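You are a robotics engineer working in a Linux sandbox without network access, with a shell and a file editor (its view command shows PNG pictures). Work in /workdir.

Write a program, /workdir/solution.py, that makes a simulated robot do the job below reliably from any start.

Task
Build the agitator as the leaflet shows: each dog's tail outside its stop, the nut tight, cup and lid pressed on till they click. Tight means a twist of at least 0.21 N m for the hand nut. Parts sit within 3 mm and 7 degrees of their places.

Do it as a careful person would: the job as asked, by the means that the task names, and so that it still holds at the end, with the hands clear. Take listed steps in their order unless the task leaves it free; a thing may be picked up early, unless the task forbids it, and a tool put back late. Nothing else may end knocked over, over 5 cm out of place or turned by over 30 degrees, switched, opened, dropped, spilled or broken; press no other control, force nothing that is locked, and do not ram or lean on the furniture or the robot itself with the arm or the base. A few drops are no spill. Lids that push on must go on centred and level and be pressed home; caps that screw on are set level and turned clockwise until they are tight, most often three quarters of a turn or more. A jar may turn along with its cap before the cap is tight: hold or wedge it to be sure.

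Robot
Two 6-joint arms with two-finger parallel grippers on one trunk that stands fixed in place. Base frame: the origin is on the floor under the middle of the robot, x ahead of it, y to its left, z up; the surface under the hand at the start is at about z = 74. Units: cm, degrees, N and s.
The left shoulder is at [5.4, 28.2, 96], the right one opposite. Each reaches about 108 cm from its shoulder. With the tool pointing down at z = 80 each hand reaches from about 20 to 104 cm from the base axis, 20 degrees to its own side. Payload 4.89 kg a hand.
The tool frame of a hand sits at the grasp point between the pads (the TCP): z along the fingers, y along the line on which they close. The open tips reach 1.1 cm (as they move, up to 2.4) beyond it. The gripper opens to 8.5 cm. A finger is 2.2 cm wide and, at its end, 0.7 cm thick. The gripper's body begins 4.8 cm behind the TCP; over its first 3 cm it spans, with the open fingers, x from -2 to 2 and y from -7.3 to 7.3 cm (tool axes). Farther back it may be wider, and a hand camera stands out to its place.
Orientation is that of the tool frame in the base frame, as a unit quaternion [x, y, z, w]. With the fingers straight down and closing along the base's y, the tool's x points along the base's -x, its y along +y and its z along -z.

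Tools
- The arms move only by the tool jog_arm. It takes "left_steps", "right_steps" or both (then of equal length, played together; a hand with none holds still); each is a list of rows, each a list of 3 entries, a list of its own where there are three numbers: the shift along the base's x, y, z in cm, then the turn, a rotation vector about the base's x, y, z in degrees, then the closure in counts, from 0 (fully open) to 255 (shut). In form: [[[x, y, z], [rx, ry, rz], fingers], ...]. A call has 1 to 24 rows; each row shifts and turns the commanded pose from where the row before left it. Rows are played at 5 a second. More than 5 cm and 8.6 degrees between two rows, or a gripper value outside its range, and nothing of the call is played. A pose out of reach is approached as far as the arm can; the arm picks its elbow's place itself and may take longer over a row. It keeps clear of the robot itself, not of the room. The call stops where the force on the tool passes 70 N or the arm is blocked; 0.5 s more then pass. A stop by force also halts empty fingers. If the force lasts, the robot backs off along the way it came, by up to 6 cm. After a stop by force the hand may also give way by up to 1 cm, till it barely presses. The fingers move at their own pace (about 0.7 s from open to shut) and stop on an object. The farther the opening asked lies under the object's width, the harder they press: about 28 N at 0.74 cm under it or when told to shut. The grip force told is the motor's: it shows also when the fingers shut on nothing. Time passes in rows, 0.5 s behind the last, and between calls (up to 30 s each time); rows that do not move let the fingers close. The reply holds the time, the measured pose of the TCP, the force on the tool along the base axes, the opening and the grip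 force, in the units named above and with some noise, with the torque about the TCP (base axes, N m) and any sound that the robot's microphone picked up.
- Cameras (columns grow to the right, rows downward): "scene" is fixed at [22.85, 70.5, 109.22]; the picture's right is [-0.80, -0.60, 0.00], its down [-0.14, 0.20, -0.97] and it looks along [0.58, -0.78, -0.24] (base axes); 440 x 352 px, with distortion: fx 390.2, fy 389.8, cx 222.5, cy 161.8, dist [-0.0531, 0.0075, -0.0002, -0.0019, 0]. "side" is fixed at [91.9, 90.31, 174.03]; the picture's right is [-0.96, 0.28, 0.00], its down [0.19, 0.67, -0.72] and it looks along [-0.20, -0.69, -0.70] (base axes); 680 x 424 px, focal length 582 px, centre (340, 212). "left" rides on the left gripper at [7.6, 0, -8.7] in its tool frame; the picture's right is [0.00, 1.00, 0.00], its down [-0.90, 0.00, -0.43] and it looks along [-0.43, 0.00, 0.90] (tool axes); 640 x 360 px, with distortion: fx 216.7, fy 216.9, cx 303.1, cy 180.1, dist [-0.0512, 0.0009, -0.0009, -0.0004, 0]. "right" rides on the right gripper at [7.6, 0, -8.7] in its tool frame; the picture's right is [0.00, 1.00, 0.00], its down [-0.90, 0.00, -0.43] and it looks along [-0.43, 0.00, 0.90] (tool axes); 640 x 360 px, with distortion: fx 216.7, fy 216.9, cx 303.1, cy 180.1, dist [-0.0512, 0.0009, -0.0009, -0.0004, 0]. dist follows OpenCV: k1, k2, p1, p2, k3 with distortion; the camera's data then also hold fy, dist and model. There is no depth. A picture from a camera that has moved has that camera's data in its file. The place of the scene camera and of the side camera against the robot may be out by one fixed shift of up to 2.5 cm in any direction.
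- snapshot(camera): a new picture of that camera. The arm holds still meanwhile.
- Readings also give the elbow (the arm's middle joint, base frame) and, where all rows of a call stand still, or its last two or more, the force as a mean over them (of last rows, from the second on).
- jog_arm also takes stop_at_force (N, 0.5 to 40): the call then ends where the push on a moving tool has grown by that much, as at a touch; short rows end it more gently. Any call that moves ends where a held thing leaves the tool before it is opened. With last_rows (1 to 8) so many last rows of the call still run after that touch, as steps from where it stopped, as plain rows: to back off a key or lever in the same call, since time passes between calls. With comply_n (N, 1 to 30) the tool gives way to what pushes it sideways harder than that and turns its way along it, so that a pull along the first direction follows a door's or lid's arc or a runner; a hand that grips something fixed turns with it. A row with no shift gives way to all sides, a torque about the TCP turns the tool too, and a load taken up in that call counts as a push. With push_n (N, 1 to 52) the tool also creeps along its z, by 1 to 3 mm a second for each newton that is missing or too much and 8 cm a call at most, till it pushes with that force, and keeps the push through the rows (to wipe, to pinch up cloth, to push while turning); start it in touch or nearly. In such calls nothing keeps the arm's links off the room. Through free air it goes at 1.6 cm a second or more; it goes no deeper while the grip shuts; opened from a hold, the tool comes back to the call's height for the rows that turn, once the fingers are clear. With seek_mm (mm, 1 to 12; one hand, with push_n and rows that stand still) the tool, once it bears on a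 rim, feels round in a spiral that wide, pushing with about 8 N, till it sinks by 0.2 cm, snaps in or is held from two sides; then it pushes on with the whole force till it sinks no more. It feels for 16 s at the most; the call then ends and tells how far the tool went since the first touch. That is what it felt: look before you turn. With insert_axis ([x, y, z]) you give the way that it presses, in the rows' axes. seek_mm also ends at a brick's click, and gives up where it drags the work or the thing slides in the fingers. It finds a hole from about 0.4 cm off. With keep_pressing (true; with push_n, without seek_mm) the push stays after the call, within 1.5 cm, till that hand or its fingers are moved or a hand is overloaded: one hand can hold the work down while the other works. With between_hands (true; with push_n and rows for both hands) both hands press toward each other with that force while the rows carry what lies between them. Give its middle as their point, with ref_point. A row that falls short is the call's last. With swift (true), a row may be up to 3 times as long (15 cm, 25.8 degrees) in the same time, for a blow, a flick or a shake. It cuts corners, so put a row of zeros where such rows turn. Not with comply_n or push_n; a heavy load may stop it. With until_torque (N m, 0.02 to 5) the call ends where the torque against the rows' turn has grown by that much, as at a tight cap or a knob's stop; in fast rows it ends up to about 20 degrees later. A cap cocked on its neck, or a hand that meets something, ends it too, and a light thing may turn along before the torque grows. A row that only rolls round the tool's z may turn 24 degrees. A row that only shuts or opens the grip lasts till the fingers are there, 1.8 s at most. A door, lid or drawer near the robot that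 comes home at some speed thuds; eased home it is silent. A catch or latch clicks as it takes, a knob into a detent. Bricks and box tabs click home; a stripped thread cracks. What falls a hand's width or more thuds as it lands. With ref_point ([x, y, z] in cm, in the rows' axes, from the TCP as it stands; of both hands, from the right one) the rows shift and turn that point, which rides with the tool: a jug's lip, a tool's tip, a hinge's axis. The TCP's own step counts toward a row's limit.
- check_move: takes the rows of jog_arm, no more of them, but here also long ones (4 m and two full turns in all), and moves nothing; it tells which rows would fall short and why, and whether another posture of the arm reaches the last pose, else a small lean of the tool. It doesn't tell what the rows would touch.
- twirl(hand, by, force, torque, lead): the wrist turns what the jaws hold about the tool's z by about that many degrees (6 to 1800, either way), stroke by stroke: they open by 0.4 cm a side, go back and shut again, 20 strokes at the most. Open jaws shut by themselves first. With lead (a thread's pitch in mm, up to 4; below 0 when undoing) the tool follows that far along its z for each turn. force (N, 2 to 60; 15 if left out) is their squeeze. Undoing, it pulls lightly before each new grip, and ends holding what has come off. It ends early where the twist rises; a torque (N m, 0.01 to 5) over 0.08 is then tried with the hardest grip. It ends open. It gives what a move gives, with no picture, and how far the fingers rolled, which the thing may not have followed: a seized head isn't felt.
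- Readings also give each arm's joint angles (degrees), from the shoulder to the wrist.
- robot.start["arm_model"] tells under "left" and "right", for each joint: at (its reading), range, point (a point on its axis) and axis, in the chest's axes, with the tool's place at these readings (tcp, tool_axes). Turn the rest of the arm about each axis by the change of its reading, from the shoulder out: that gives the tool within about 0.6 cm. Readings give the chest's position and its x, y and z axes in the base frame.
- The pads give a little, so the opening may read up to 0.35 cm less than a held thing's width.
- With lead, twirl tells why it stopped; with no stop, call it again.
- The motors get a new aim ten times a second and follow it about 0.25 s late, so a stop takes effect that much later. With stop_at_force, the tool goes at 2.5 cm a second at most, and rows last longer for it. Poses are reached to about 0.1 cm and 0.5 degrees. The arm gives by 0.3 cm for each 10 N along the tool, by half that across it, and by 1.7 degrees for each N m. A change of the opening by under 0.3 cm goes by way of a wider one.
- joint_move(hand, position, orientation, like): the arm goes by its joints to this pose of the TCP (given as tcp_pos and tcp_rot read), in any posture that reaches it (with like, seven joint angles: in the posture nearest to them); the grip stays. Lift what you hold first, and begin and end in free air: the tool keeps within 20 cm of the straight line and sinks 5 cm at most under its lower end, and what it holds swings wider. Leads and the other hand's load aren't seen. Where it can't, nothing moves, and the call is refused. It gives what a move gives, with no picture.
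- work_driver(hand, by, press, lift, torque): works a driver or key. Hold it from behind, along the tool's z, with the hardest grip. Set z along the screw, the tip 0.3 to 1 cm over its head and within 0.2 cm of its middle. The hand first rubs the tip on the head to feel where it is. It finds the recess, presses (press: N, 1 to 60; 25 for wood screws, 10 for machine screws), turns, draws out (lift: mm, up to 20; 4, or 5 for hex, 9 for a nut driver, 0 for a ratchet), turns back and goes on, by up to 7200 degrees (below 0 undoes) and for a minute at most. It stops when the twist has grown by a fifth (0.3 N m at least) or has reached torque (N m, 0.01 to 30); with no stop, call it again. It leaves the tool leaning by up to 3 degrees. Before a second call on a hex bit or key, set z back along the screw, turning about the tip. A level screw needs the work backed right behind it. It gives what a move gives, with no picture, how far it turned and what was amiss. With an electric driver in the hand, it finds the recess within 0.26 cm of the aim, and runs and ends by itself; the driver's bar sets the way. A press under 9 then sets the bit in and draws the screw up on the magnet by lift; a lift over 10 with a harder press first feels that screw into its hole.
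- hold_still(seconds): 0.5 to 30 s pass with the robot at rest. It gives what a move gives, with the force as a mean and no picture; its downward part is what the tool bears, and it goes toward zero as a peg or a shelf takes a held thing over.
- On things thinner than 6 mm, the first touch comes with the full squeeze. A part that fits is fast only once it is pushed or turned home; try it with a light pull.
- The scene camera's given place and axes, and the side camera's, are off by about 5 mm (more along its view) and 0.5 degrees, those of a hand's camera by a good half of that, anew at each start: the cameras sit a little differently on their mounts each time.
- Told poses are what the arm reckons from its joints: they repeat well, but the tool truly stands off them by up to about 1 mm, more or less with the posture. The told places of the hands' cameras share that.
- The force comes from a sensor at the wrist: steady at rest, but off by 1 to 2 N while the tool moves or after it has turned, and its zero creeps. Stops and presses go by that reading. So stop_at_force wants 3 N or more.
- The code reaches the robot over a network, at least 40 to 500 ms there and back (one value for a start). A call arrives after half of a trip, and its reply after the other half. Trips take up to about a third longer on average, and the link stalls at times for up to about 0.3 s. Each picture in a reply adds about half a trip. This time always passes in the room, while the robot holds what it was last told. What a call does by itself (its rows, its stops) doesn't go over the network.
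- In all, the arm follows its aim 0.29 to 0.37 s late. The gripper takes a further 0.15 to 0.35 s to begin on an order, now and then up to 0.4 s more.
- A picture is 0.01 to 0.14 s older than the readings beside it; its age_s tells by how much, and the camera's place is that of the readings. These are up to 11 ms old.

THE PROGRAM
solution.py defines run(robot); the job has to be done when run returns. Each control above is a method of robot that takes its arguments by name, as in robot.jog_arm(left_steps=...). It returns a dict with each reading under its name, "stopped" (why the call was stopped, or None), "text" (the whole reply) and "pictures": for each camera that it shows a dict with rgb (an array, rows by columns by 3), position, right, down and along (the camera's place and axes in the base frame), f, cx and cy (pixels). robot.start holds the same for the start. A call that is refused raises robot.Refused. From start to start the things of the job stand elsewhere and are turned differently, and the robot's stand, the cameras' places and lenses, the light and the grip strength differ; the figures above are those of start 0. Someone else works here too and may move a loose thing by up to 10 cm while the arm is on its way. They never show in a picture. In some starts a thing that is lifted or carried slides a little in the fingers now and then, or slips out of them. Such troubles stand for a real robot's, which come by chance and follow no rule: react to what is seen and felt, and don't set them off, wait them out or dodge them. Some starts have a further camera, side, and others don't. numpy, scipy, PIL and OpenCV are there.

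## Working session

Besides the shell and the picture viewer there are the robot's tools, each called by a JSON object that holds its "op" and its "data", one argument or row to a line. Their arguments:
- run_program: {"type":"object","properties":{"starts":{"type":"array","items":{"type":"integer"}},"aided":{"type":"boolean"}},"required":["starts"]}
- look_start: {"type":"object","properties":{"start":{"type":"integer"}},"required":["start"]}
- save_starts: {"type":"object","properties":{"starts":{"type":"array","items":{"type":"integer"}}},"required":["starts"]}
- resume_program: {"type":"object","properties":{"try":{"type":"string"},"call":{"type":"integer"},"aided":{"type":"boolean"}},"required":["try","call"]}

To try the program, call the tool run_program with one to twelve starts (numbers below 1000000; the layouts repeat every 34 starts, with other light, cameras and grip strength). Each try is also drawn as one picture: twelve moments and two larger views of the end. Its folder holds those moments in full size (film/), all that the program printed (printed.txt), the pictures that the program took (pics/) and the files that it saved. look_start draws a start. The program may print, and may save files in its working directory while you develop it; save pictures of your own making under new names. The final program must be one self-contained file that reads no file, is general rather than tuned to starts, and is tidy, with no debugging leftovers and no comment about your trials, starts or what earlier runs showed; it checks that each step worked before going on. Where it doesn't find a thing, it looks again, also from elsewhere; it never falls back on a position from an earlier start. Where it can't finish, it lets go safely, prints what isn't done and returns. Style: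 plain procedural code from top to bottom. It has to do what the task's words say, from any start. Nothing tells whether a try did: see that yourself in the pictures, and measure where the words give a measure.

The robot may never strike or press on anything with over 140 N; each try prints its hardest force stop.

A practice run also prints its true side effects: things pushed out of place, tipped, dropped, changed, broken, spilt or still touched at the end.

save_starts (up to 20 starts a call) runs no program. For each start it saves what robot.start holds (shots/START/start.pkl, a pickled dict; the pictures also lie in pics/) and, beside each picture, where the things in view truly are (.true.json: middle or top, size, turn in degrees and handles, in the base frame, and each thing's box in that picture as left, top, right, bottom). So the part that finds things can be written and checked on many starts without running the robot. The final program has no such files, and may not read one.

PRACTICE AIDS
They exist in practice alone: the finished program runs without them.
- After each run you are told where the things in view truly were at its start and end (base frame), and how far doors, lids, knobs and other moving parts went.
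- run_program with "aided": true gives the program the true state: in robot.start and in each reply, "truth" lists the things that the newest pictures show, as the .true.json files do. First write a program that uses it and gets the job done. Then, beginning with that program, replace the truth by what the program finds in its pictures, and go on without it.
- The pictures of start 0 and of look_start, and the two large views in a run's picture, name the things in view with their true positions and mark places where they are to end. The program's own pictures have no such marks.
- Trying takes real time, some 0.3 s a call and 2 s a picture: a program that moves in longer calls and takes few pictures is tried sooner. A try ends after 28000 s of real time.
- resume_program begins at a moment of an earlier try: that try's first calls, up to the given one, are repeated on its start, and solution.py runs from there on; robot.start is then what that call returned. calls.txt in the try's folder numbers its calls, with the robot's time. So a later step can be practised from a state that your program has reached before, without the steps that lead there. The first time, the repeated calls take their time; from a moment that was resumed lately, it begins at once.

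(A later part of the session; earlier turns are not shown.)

```bash
cd /workdir; ls; wc -l src/*
```

```text
crop.py
dev
lay.py
m.png
m2.png
mont.py
pics
runs
shots
solution.py
src
src_019
src_020
src_022
src_024
src_025
start0
x.png
  227 src/a_model.py
  277 src/b_vision.py
  252 src/c_arm.py
  216 src/d_plan.py
  361 src/e_find.py
  408 src/f_steps.py
   73 src/g_run.py
 1814 total
```

```bash
cd /workdir; cat src/a_model.py src/b_vision.py
```

```text
"""Builds the agitator: ring, auger, cam, four dogs, disc, nut, cup and lid."""
import itertools
from collections import namedtuple

import cv2
import numpy as np
from scipy.spatial.transform import Rotation

UP = np.array([0.0, 0.0, 1.0])
FLIP = np.diag([-1.0, 1.0, -1.0])
HANDS = ("left", "right")
state = {}


class Trouble(Exception):
    """A step did not work."""


# ---------------------------------------------------------------- geometry

def turn(vector):
    return Rotation.from_rotvec(vector, degrees=True).as_matrix()


def turn_z(angle):
    c, s = np.cos(np.radians(angle)), np.sin(np.radians(angle))
    return np.array([[c, -s, 0.0], [s, c, 0.0], [0.0, 0.0, 1.0]])


def turn_vector(matrix):
    return Rotation.from_matrix(matrix).as_rotvec(degrees=True)


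def wrap(angle, period=360.0):
    return (angle + period / 2) % period - period / 2


def bearing(vector):
    return float(np.degrees(np.arctan2(vector[1], vector[0])))


def flat_distance(a, b):
    return float(np.hypot(a[0] - b[0], a[1] - b[1]))


def yaw_of(matrix):
    return bearing([matrix[0, 0] + matrix[1, 1], matrix[1, 0] - matrix[0, 1]])


def tilt_of(matrix):
    """What is left of a rotation without its yaw."""
    return matrix @ turn_z(-yaw_of(matrix))


def tool_rotation(heading, lean):
    """Fingers down, their tips leaning towards the heading; the camera is then behind them."""
    return turn_z(heading) @ turn([0.0, -lean, 0.0]) @ FLIP


# ---------------------------------------------------------------- shapes (cm)

def circle(radius, x=0.0, y=0.0, start=0.0, end=360.0):
    """Points of an outline and their outward normals; a radius below 0 makes a hole."""
    count = int(np.clip(abs(radius) * 20, 10, 72))
    angles = np.radians(np.linspace(start, end, count, endpoint=False))
    normals = np.stack([np.cos(angles), np.sin(angles)], 1)
    return np.array([x, y]) + abs(radius) * normals, np.sign(radius) * normals


def polyline(corners, spacing=0.25):
    points, normals = [], []
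    for a, b in zip(np.array(corners[:-1]), np.array(corners[1:])):
        length = np.linalg.norm(b - a)
        count = int(length / spacing) + 2
        points.append(np.linspace(a, b, count))
        normals.append(np.tile([(b - a)[1] / length, -(b - a)[0] / length], (count, 1)))
    return np.vstack(points), np.vstack(normals)


def square(half):
    corners = [(half, half), (-half, half), (-half, -half), (half, -half), (half, half)]
    return polyline(corners if half > 0 else corners[::-1])


def quarters(points):
    return [np.array(points) @ turn_z(90 * k).T for k in range(4)]


STUD_TOP, PIN_RADIUS, PIN_TOP, PLATE_TOP, DOG_HEIGHT, TAIL_ANGLE = 23.8, 2.6, 1.55, 0.4, 1.8, 67.0
PINS = quarters([PIN_RADIUS, 0.0, 0.0])
HEAD = circle(0.6, start=48, end=325)
TAIL = polyline([(0.45, -0.42), (1.78, -0.155), (1.78, 0.155), (0.45, 0.42)], 0.2)
DOG_SOLIDS = [(x, 0, 0, r, 0, DOG_HEIGHT) for x, r in ((0, 0.6), (0.7, 0.36), (1.2, 0.26), (1.6, 0.18))]
FINS = [line @ turn_z(45).T for side in (-0.25, 0.25)
        for ends in ([(3.4, side, 8.53), (5.8, side, 6.29)], [(6.3, side, 5.87), (10.2, side, 2.93)])
        for line in quarters(ends + [(0.03, side, 0)])]


def upturned(kind, radius, height):
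    return dict(lie=(kind, turn([180, 0, 0]), (0, 0, height)), solids=[(0, 0, 0, radius, 0, height)])


def lying(kind, radius, height):
    return dict(lie=(kind, turn([0, 90, 0]), (-height / 2, 0, radius)),
                solids=[(0, 0, 0, np.hypot(radius, height / 2), 0, 2 * radius)])


# walls, and low walls that only count when seen from low down: (outline, top or None, bottom or None)
# lines: straight edges (end, end, side from which they show)
# solids, and bulk that the camera can see past: upright tubes (x, y, inner radius, outer radius, bottom, top)
# lie: for a part that has fallen over, its own kind, and how that is turned and shifted
SHAPES = {
    "base": dict(
        walls=[(circle(11.18), 0.45, None), (circle(3.0), 9.6, None), (circle(1.69), 18.85, 9.6),
               (square(0.68), 20.2, 19.1), (circle(0.385), 23.65, 20.25)],
        lines=FINS,
        solids=[(0, 0, 0, 11.18, 0, 0.45), (0, 0, 0, 3.0, 0, 9.6), (0, 0, 0, 1.69, 9.6, 18.85),
                (0, 0, 0, 0.68, 18.85, 20.2), (0, 0, 0, 0.385, 20.2, 23.8)],
        bulk=[(0, 0, 0, r, 0, top) for r, top in ((10.5, 0.6), (9.5, 0.9), (8, 1.3), (6.5, 2.2), (5, 4.5), (1.69, 19.1))]),
    "ring": dict(
        walls=[(circle(2.88), 0.85, 0.0), (circle(-1.81), 0.85, 0.0)],
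        solids=[(0, 0, 1.81, 2.88, 0, 0.85)]),
    "auger": dict(
        walls=[(circle(4.38), 9.65, 8.2), (circle(-4.0), 9.65, 8.5), (circle(-1.73), 8.5, None)],
        low_walls=[(circle(2.88), 8.2, 0.0), (circle(-1.73), None, 0.0)],
        solids=[(0, 0, 4.0, 4.38, 8.5, 9.65), (0, 0, 1.73, 4.38, 8.2, 8.5), (0, 0, 1.73, 2.88, 0, 8.2)],
        bulk=[(0, 0, 0, 4.55, 0, 8.0)]),
    "upturned auger": upturned("auger", 4.55, 9.65),
    "lying auger": lying("auger", 4.38, 9.65),
    "cam": dict(
        walls=[(circle(3.79), PLATE_TOP, 0.0), (square(1.045), 1.4, PLATE_TOP), (square(-0.74), 1.4, None)]
        + [(circle(0.19, x, y), PIN_TOP, PLATE_TOP) for x, y, _ in PINS],
        solids=[(0, 0, 0, 3.79, 0, PLATE_TOP), (0, 0, 0, 1.045, PLATE_TOP, 1.4)]
        + [(x, y, 0, 0.19, PLATE_TOP, PIN_TOP) for x, y, _ in PINS]),
    "dog": dict(
        walls=[((np.vstack([HEAD[0], TAIL[0]]), np.vstack([HEAD[1], TAIL[1]])), DOG_HEIGHT, 0.0),
               (circle(-0.245), DOG_HEIGHT, None), (circle(-0.35), None, 0.0)],
        solids=DOG_SOLIDS),
    "upturned dog": dict(
        lie=("dog", turn([180, 0, 0]), (0, 0, DOG_HEIGHT)), solids=DOG_SOLIDS),
    "lying dog": dict(
        lie=("dog", turn([0, 14.5, 0]) @ turn([-90, 0, 0]), (0, -DOG_HEIGHT / 2, 0.6)),
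        solids=[(x, y, 0, 0.6, 0, top) for x, top in ((0, 1.2), (1.2, 0.8)) for y in (-0.4, 0.4)]),
    "stray dog": dict(
        solids=[(0, 0, 0, 1.3, 0, DOG_HEIGHT)]),
    "disc": dict(
        walls=[(circle(3.69), 1.0, None), (circle(1.25), 2.15, 1.0), (circle(-0.41), 2.18, None)],
        low_walls=[(circle(3.69), None, 0.7), (circle(-0.41), None, 0.0)],
        solids=[(0, 0, 0, 3.69, 0.7, 1.0), (0, 0, 0, 1.25, 1.0, 2.15)]),
    "upturned disc": upturned("disc", 3.69, 2.18),
    "nut": dict(
        walls=[(circle(1.39), 1.5, 0.4), (circle(-0.41), 1.55, None)],
        low_walls=[(circle(-0.41), None, 0.0)],
        solids=[(0, 0, 0, 1.39, 0.4, 1.5)]),
    "upturned nut": upturned("nut", 1.39, 1.55),
    "lying nut": lying("nut", 1.39, 1.55),
    "cup": dict(
        walls=[(circle(4.73), 8.45, 0.0), (circle(-4.41), 8.45, 5.4)],
        low_walls=[(circle(-4.41), 5.0, 0.0)],
        solids=[(0, 0, 4.41, 4.73, 0, 8.45), (0, 0, 0, 4.73, 5.0, 5.4)]),
    "upturned cup": upturned("cup", 4.73, 8.45),
    "lying cup": lying("cup", 4.73, 8.45),
    "lid": dict(
        walls=[(circle(4.745), 0.88, None), (circle(1.3), 2.3, 0.88)],
        low_walls=[(circle(4.745), None, 0.5), (circle(4.3), None, 0.0)],
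        solids=[(0, 0, 0, 4.745, 0.5, 0.88), (0, 0, 0, 1.3, 0.88, 2.3)]),
    "upturned lid": upturned("lid", 4.745, 2.3),
    "rest": dict(
        walls=[(circle(1.47), 0.75, 0.0), (circle(-1.0), 0.75, 0.0)],
        solids=[(0, 0, 0, 1.47, 0, 0.75)]),
    "leaflet": dict(
        walls=[], solids=[],
        lines=[np.array(ends + [UP]) for ends in ([(0, -21, 0), (0, 21, 0)], [(0, -21, 0), (9.65, -21, 26.5)],
                                                  [(0, 21, 0), (9.65, 21, 26.5)])]),
}


def new_thing(kind, position, yaw=0.0):
    """A thing's position is the middle of its underside; a dog's x axis runs along its tail."""
    state["named"] = state.get("named", 0) + 1
    return dict(name=state["named"], kind=kind, pos=np.array(position, float), rot=turn_z(yaw), place="table")


def own_kind(kind):
    return kind.split()[-1]


def as_modelled(thing):
    """A part that has fallen over, as its own kind with the pose of that."""
    if "lie" not in SHAPES[thing["kind"]]:
        return thing
    kind, rotation, offset = SHAPES[thing["kind"]]["lie"]
    return dict(thing, kind=kind, pos=thing["pos"] + thing["rot"] @ offset, rot=thing["rot"] @ rotation)


def described_as(part, kind):
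    """The same part in the same pose, told as another of its kinds."""
    own = as_modelled(part)
    _, rotation, offset = SHAPES[kind].get("lie", (kind, np.eye(3), np.zeros(3)))
    return dict(own, kind=kind, pos=own["pos"] - own["rot"] @ rotation.T @ offset, rot=own["rot"] @ rotation.T)


def radius_of(kind):
    return max([np.hypot(x, y) + outer for x, y, _, outer, _, _ in SHAPES[kind]["solids"]], default=0.0)


def top_of(kind):
    return max(solid[5] for solid in SHAPES[kind]["solids"])


def fingertip(width):
    """How far the fingertips stand beyond the TCP at this opening."""
    return float(np.sqrt(33.05 - (width / 2 - 0.57) ** 2) - 3.29)


def gripper_pieces(width):
    """Convex pieces of the gripper: a polygon in the tool's y and z, and a half width along x."""
    a, t = width / 2, fingertip(width)
    knee_y, knee_z = 6.3 + 0.07 * width, -6.3 - 0.28 * width
    side = [([(a, t), (a + 0.72, t), (a + 0.72, t - 3.75), (a, t - 3.75)], 1.1),
            ([(a + 0.7, t - 0.65), (a + 1.1, t - 0.65), (a + 1.15, t - 1.5), (a + 0.7, t - 1.5)], 0.75),
            ([(a + 0.7, t - 1.5), (a + 1.15, t - 1.5), (a + 1.4, t - 4.2), (a + 0.7, t - 4.2)], 1.3),
            ([(a + 0.1, t - 3.9), (a + 1.3, t - 4.0), (a + 3.1, t - 4.7), (a + 3.1, t - 5.4), (a + 0.1, t - 5.0)], 1.2),
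            ([(a + 0.1, t - 4.9), (a + 1.3, t - 4.9), (2.0, -7.7), (0.7, -7.7)], 1.95),
            ([(a + 3.1, t - 4.9), (a + 1.5, t - 5.0), (knee_y - 2.2, knee_z), (knee_y, knee_z)], 1.0)]
    pieces = [(np.array(corners) * [sign, 1], half) for corners, half in side for sign in (1, -1)]
    return pieces + [(np.array([(-3.0, -5.9), (3.0, -5.9), (3.6, -8.0), (-3.6, -8.0)]), 3.2)]


# ---------------------------------------------------------------- pictures

def slopes(image):
    """The strength of the edges in an image, and their direction as a vector at twice its angle."""
    gx, gy = (np.atleast_3d(cv2.Sobel(image, -1, *order, scale=0.125)) for order in ((1, 0), (0, 1)))
    return (gx * gx + gy * gy).sum(2), np.dstack([(gx * gx - gy * gy).sum(2), 2 * (gx * gy).sum(2)])


def edge_data(image):
    power, grain = slopes(image)
    noise = float(np.median(power)) + 0.05
    return dict(image=image, grain=grain / (power + 8 * noise)[..., None], noise=np.sqrt(noise))


def make_view(picture, hand):
    image = cv2.GaussianBlur(picture["rgb"].astype(np.float32), (0, 0), 0.7)
    view = dict(edge_data(image), hand=hand, lens=picture, tool=tool_pose(hand), width=opening(hand),
                pos=np.array(picture["position"], float),
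                rot=np.array([picture["right"], picture["down"], picture["along"]], float).T)
    view["free"] = finger_mask(view)
    unclipped = image[image.max(2) < 250]
    white = np.median(unclipped[unclipped.sum(1) >= np.percentile(unclipped.sum(1), 92)], axis=0)
    view["orange"] = dict(view, **edge_data(image[..., 0] - image[..., 2] * (white[0] / white[2])))
    return view


def suited(view, group):
    """The dogs stand out best where only the orange of a picture is kept."""
    return view["orange"] if own_kind(group[0]["kind"]) == "dog" else view


def camera_pose(view):
    error = state["camera_error"][view["hand"]]
    return view["pos"] + view["rot"] @ error[:3], view["rot"] @ turn(error[3:])


def to_pixels(view, local):
    lens = view["lens"]
    depth = np.maximum(local[..., 2], 0.5)
    x, y = np.clip(local[..., 0] / depth, -2.3, 2.3), np.clip(local[..., 1] / depth, -1.4, 1.4)
    k1, k2, p1, p2, k3 = map(float, lens.get("dist", [0] * 5))
    r = x * x + y * y
    scale = 1 + r * (k1 + r * (k2 + r * k3))
    return np.stack([lens["f"] * (x * scale + 2 * p1 * x * y + p2 * (r + 2 * x * x)) + lens["cx"],
                     lens.get("fy", lens["f"]) * (y * scale + p1 * (r + 2 * y * y) + 2 * p2 * x * y) + lens["cy"]], -1)


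def project(view, points):
    position, rotation = camera_pose(view)
    return to_pixels(view, (points - position) @ rotation)


def sample(image, pixels, method=cv2.INTER_LINEAR):
    return cv2.remap(image, pixels.astype(np.float32), None, method)


def free_mask(view, bodies):
    """1 where a picture shows none of the convex bodies, each given by its corners; 0 on them and at the border."""
    free = np.zeros(view["image"].shape[:2], np.uint8)
    free[1:-1, 1:-1] = 1
    for corners in bodies:
        cv2.fillConvexPoly(free, cv2.convexHull(np.round(project(view, corners)).astype(np.int32)), 0)
    return cv2.erode(free, np.ones((7, 7), np.uint8)).astype(np.float32)


def finger_mask(view):
    position, rotation = view["tool"]
    boxes = [np.array([(x, y, z) for x in (-half, half) for y, z in corners])
             for corners, half in gripper_pieces(view["width"])]
    return free_mask(view, [position + box @ rotation.T for box in boxes])


def past_things(view, things):
    """A view in which the tall ones among the things count as not seen."""
    tubes = []
    for thing in things:
        for x, y, _, outer, bottom, top in SHAPES[thing["kind"]]["solids"]:
            if thing["pos"][2] + top > state["board"] + 4:
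                ends = [np.insert(circle(outer + 0.2, x, y)[0], 2, height, axis=1) for height in (bottom, top)]
                tubes.append(thing["pos"] + np.vstack(ends) @ thing["rot"].T)
    return dict(view, free=view["free"] * free_mask(view, tubes))


def model_edges(kind, eye):
    """Points and directions of the edges that face an eye, in the thing's own frame."""
    points, directions = [], []

    def add_line(a, b, spacing):
        count = int(np.clip(np.linalg.norm(b - a) / spacing, 2, 20))
        points.append(a + np.outer((np.arange(count) + 1) / (count + 1), b - a))
        directions.append(np.tile((b - a) / np.linalg.norm(b - a), (count, 1)))

    low_walls = SHAPES[kind].get("low_walls", []) if eye[2] < 0.5 * np.hypot(*eye[:2]) else []
    for (outline, normals), top, bottom in SHAPES[kind]["walls"] + low_walls:
        facing = ((eye[:2] - outline) * normals).sum(1)
        along = np.stack([-normals[:, 1], normals[:, 0], 0 * facing], 1)
        for height, side in ((top, 1), (bottom, -1)):
            if height is not None:
                shown = (facing > 0) | (side * (eye[2] - height) > 0)
                points.append(np.insert(outline[shown], 2, height, axis=1))
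                directions.append(along[shown])
        if None not in (top, bottom):
            for i in np.flatnonzero((facing > 0) != np.roll(facing > 0, 1)):
                spot = outline[i] + (outline[i - 1] - outline[i]) * facing[i] / (facing[i] - facing[i - 1])
                add_line(np.append(spot, bottom), np.append(spot, top), 0.3)
    for a, b, side in SHAPES[kind].get("lines", []):
        if (eye - a) @ side > 0:
            add_line(a, b, 0.8)
    return np.vstack(points), np.vstack(directions)


def hidden(points, eye, things):
    """Which points lie behind one of the things."""
    result = np.zeros(len(points), bool)
    for thing in map(as_modelled, things):
        start = (points - thing["pos"]) @ thing["rot"]
        ray = (eye - points) @ thing["rot"]
        rise = np.where(abs(ray[:, 2]) < 1e-6, 1e-6, ray[:, 2])
        for x, y, inner, outer, bottom, top in SHAPES[thing["kind"]]["solids"]:
            ends = np.clip([(bottom + 0.03 - start[:, 2]) / rise, (top - 0.03 - start[:, 2]) / rise], 0, 1)
            enter, leave = ends.min(0), ends.max(0)
            offset = start[:, :2] - (x, y)
            nearest = np.clip(-(offset * ray[:, :2]).sum(1) / (ray[:, :2] ** 2).sum(1).clip(1e-9), enter, leave)
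            radii = [np.hypot(*(offset + s[:, None] * ray[:, :2]).T) for s in (nearest, enter, leave)]
            result |= (leave > enter) & (radii[0] < outer - 0.04) & (np.maximum(*radii[1:]) > inner + 0.04)
    return result


def visible_edges(view, group):
    """The edges of a group of things that a view should show, in the base frame."""
    eye = camera_pose(view)[0]
    points, directions = [], []
    for thing in map(as_modelled, group):
        p, d = model_edges(thing["kind"], (eye - thing["pos"]) @ thing["rot"])
        points.append(thing["pos"] + p @ thing["rot"].T)
        directions.append(d @ thing["rot"].T)
    points, directions = np.vstack(points), np.vstack(directions)
    others = [t for t in state["things"] if all(t["name"] != g["name"] for g in group)]
    shown = sample(view["free"], project(view, points)[None])[0] > 0.9
    shown &= ~hidden(points, eye, list(group) + others)
    return points[shown], directions[shown]


def pixel_normals(view, points, directions):
    pixels = project(view, points)
    along = project(view, points + 0.02 * directions) - pixels
    along /= np.linalg.norm(along, axis=1).clip(1e-9)[:, None]
    return pixels, np.stack([-along[:, 1], along[:, 0]], 1)


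def find_edges(view, pixels, normals, reach):
    """How far along each normal the best edge lies (pixels), and how clear it is (0 to 1)."""
    steps = np.arange(-reach - 1, reach + 1.01, 0.25)
    line = pixels[:, None] + steps[None, :, None] * normals[:, None]
    along = normals[:, None, ::-1] * [1, -1]
    profile = np.atleast_3d(sum(sample(view["image"], line + k * along, cv2.INTER_CUBIC) for k in (-0.9, 0, 0.9)) / 3)
    slope = np.linalg.norm(profile[:, 4:] - profile[:, :-4], axis=2)
    steps = steps[3:-3]
    peaks = (slope[:, 1:-1] >= slope[:, 2:]) & (slope[:, 1:-1] >= slope[:, :-2])
    merit = np.sqrt(slope[:, 1:-1]) * peaks * np.exp(-0.5 * (steps / reach) ** 2)
    best, rows = merit.argmax(1), np.arange(len(pixels))
    before, peak, after = (slope[rows, best + k] for k in range(3))
    offsets = steps[best] + 0.25 * np.clip(0.5 * (before - after) / np.minimum(before - 2 * peak + after, -1e-6), -1, 1)
    return offsets, (merit.max(1) > 0) * peak ** 3 / (peak ** 3 + (3.5 * view["noise"]) ** 3)


def pivot_of(group):
    """A group turns about its first member, a held part about the place where it is gripped."""
    return group[0]["pos"] + (group[0]["rot"] @ group[0]["grip"] if group[0]["place"] == "hand" else 0)


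def displace(group, change):
    """Shifts (cm) and turns (degrees) a group of things."""
    pivot, rotation = pivot_of(group), turn(change[3:])
    for thing in group:
        thing["pos"] = pivot + change[:3] + rotation @ (thing["pos"] - pivot)
        thing["rot"] = rotation @ thing["rot"]


def moved(group, change):
    """A displaced copy of a group."""
    copy = [dict(thing) for thing in group]
    displace(copy, change)
    return copy


def fit(views, groups, freedom, reaches=(3, 2, 1.5, 1.5), camera_freedom=(0,) * 6):
    """Moves the groups, and the camera on its mount, until their edges lie on those in the views.

    The freedoms are the expected errors: three in cm and three in degrees."""
    spread = np.concatenate([np.tile(freedom, len(groups)), camera_freedom]).astype(float)
    total = np.zeros(len(spread))
    for reach in reaches:
        rows, offsets, clarity = [np.zeros((0, len(spread)))], [[]], [[]]
        for view in views:
            eye, axes = camera_pose(view)
            for k, group in enumerate(groups):
                points, directions = visible_edges(view, group)
                if len(points) < 6:
                    continue
                pixels, normals = pixel_normals(view, points, directions)
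                local = (points - eye) @ axes
                slope = np.stack([((to_pixels(view, local + 0.01 * axis) - pixels) * normals).sum(1) / 0.01
                                  for axis in np.eye(3)], 1)
                row = np.zeros((len(points), len(spread)))
                row[:, 6 * k:6 * k + 3] = slope @ axes.T
                row[:, 6 * k + 3:6 * k + 6] = np.radians(np.cross(points - pivot_of(group), slope @ axes.T))
                row[:, -6:] = np.hstack([-slope, np.radians(np.cross(slope, local))])
                offset, clear = find_edges(suited(view, group), pixels, normals, reach)
                rows.append(row * spread)
                offsets.append(offset)
                clarity.append(clear)
        rows, offsets, clarity = np.vstack(rows), np.concatenate(offsets), np.concatenate(clarity)
        step = np.zeros(len(spread))
        for _ in range(6):
            weights = clarity / (1 + ((offsets - rows @ step) / (0.3 * reach)) ** 2)
            step = np.linalg.solve(rows.T @ (rows * weights[:, None]) + np.eye(len(spread)),
                                   rows.T @ (weights * offsets) - total)
        total += step
        for k, group in enumerate(groups):
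            displace(group, (step * spread)[6 * k:6 * k + 6])
        state["camera_error"][views[0]["hand"]] += (step * spread)[-6:]


def agreement(view, group):
    """The share of a group's expected edges that the view shows, and how many were expected."""
    points, directions = visible_edges(view, group)
    if len(points) < 6:
        return 0.0, 0
    offsets, clarity = find_edges(suited(view, group), *pixel_normals(view, points, directions), 2.5)
    return float(np.mean(clarity * np.exp(-0.5 * (offsets / 0.7) ** 2))), len(points)


def scan(views, group, changes):
    """A rough score for each of many small changes of a group's pose."""
    pivot, score, count = pivot_of(group), np.zeros(len(changes)), 15
    rotations = turn(changes[:, 3:]).transpose(0, 2, 1) if changes[:, 3:].any() else np.eye(3)
    for view in views:
        points, directions = (a[::1 + len(a) // 90] for a in visible_edges(view, group))
        if len(points) < 6:
            continue
        normals = pixel_normals(view, points, directions)[1]
        wanted = np.stack([normals[:, 0] ** 2 - normals[:, 1] ** 2, 2 * normals.prod(1)], 1)
        eye, axes = camera_pose(view)
        local = (points - pivot) @ (rotations @ axes) + ((pivot - eye + changes[:, :3]) @ axes)[:, None]
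        pixels = to_pixels(view, local.astype(np.float32))
        score += ((sample(suited(view, group)["grain"], pixels) * wanted).sum(2) * sample(view["free"], pixels)).sum(1)
        count += len(points)
    return score / count


def level_grid(span, spacing):
    steps = np.arange(-round(span / spacing), round(span / spacing) + 1) * spacing
    return np.array([(x, y, 0, 0, 0, 0) for x in steps for y in steps], float)


def follow(view, group, changes, freedom, tries=1, margin=0.02):
    """Fits a group from where it was expected, and from the likeliest changes if that is clearly better.

    Returns its agreement, and whether one of the changes was taken."""
    score, starts = scan([view], group, changes), [np.zeros(6)]
    scale = np.ptp(changes, axis=0).clip(1e-6)
    for _ in range(tries):
        starts.append(changes[score.argmax()])
        score[np.linalg.norm((changes - starts[-1]) / scale, axis=1) < 0.15] = -1
    results = []
    for start in starts:
        trial = moved(group, start)
        fit([view], [trial], freedom)
        size = start.any() + 2 * np.linalg.norm(start[:3]) + 0.1 * np.linalg.norm(start[3:])
        results.append((agreement(view, trial)[0] - margin * size, start.any(), trial))
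    _, changed, best = max(results, key=lambda result: result[0])
    for thing, found in zip(group, best):
        thing.update(found)
    return agreement(view, group)[0], changed
```

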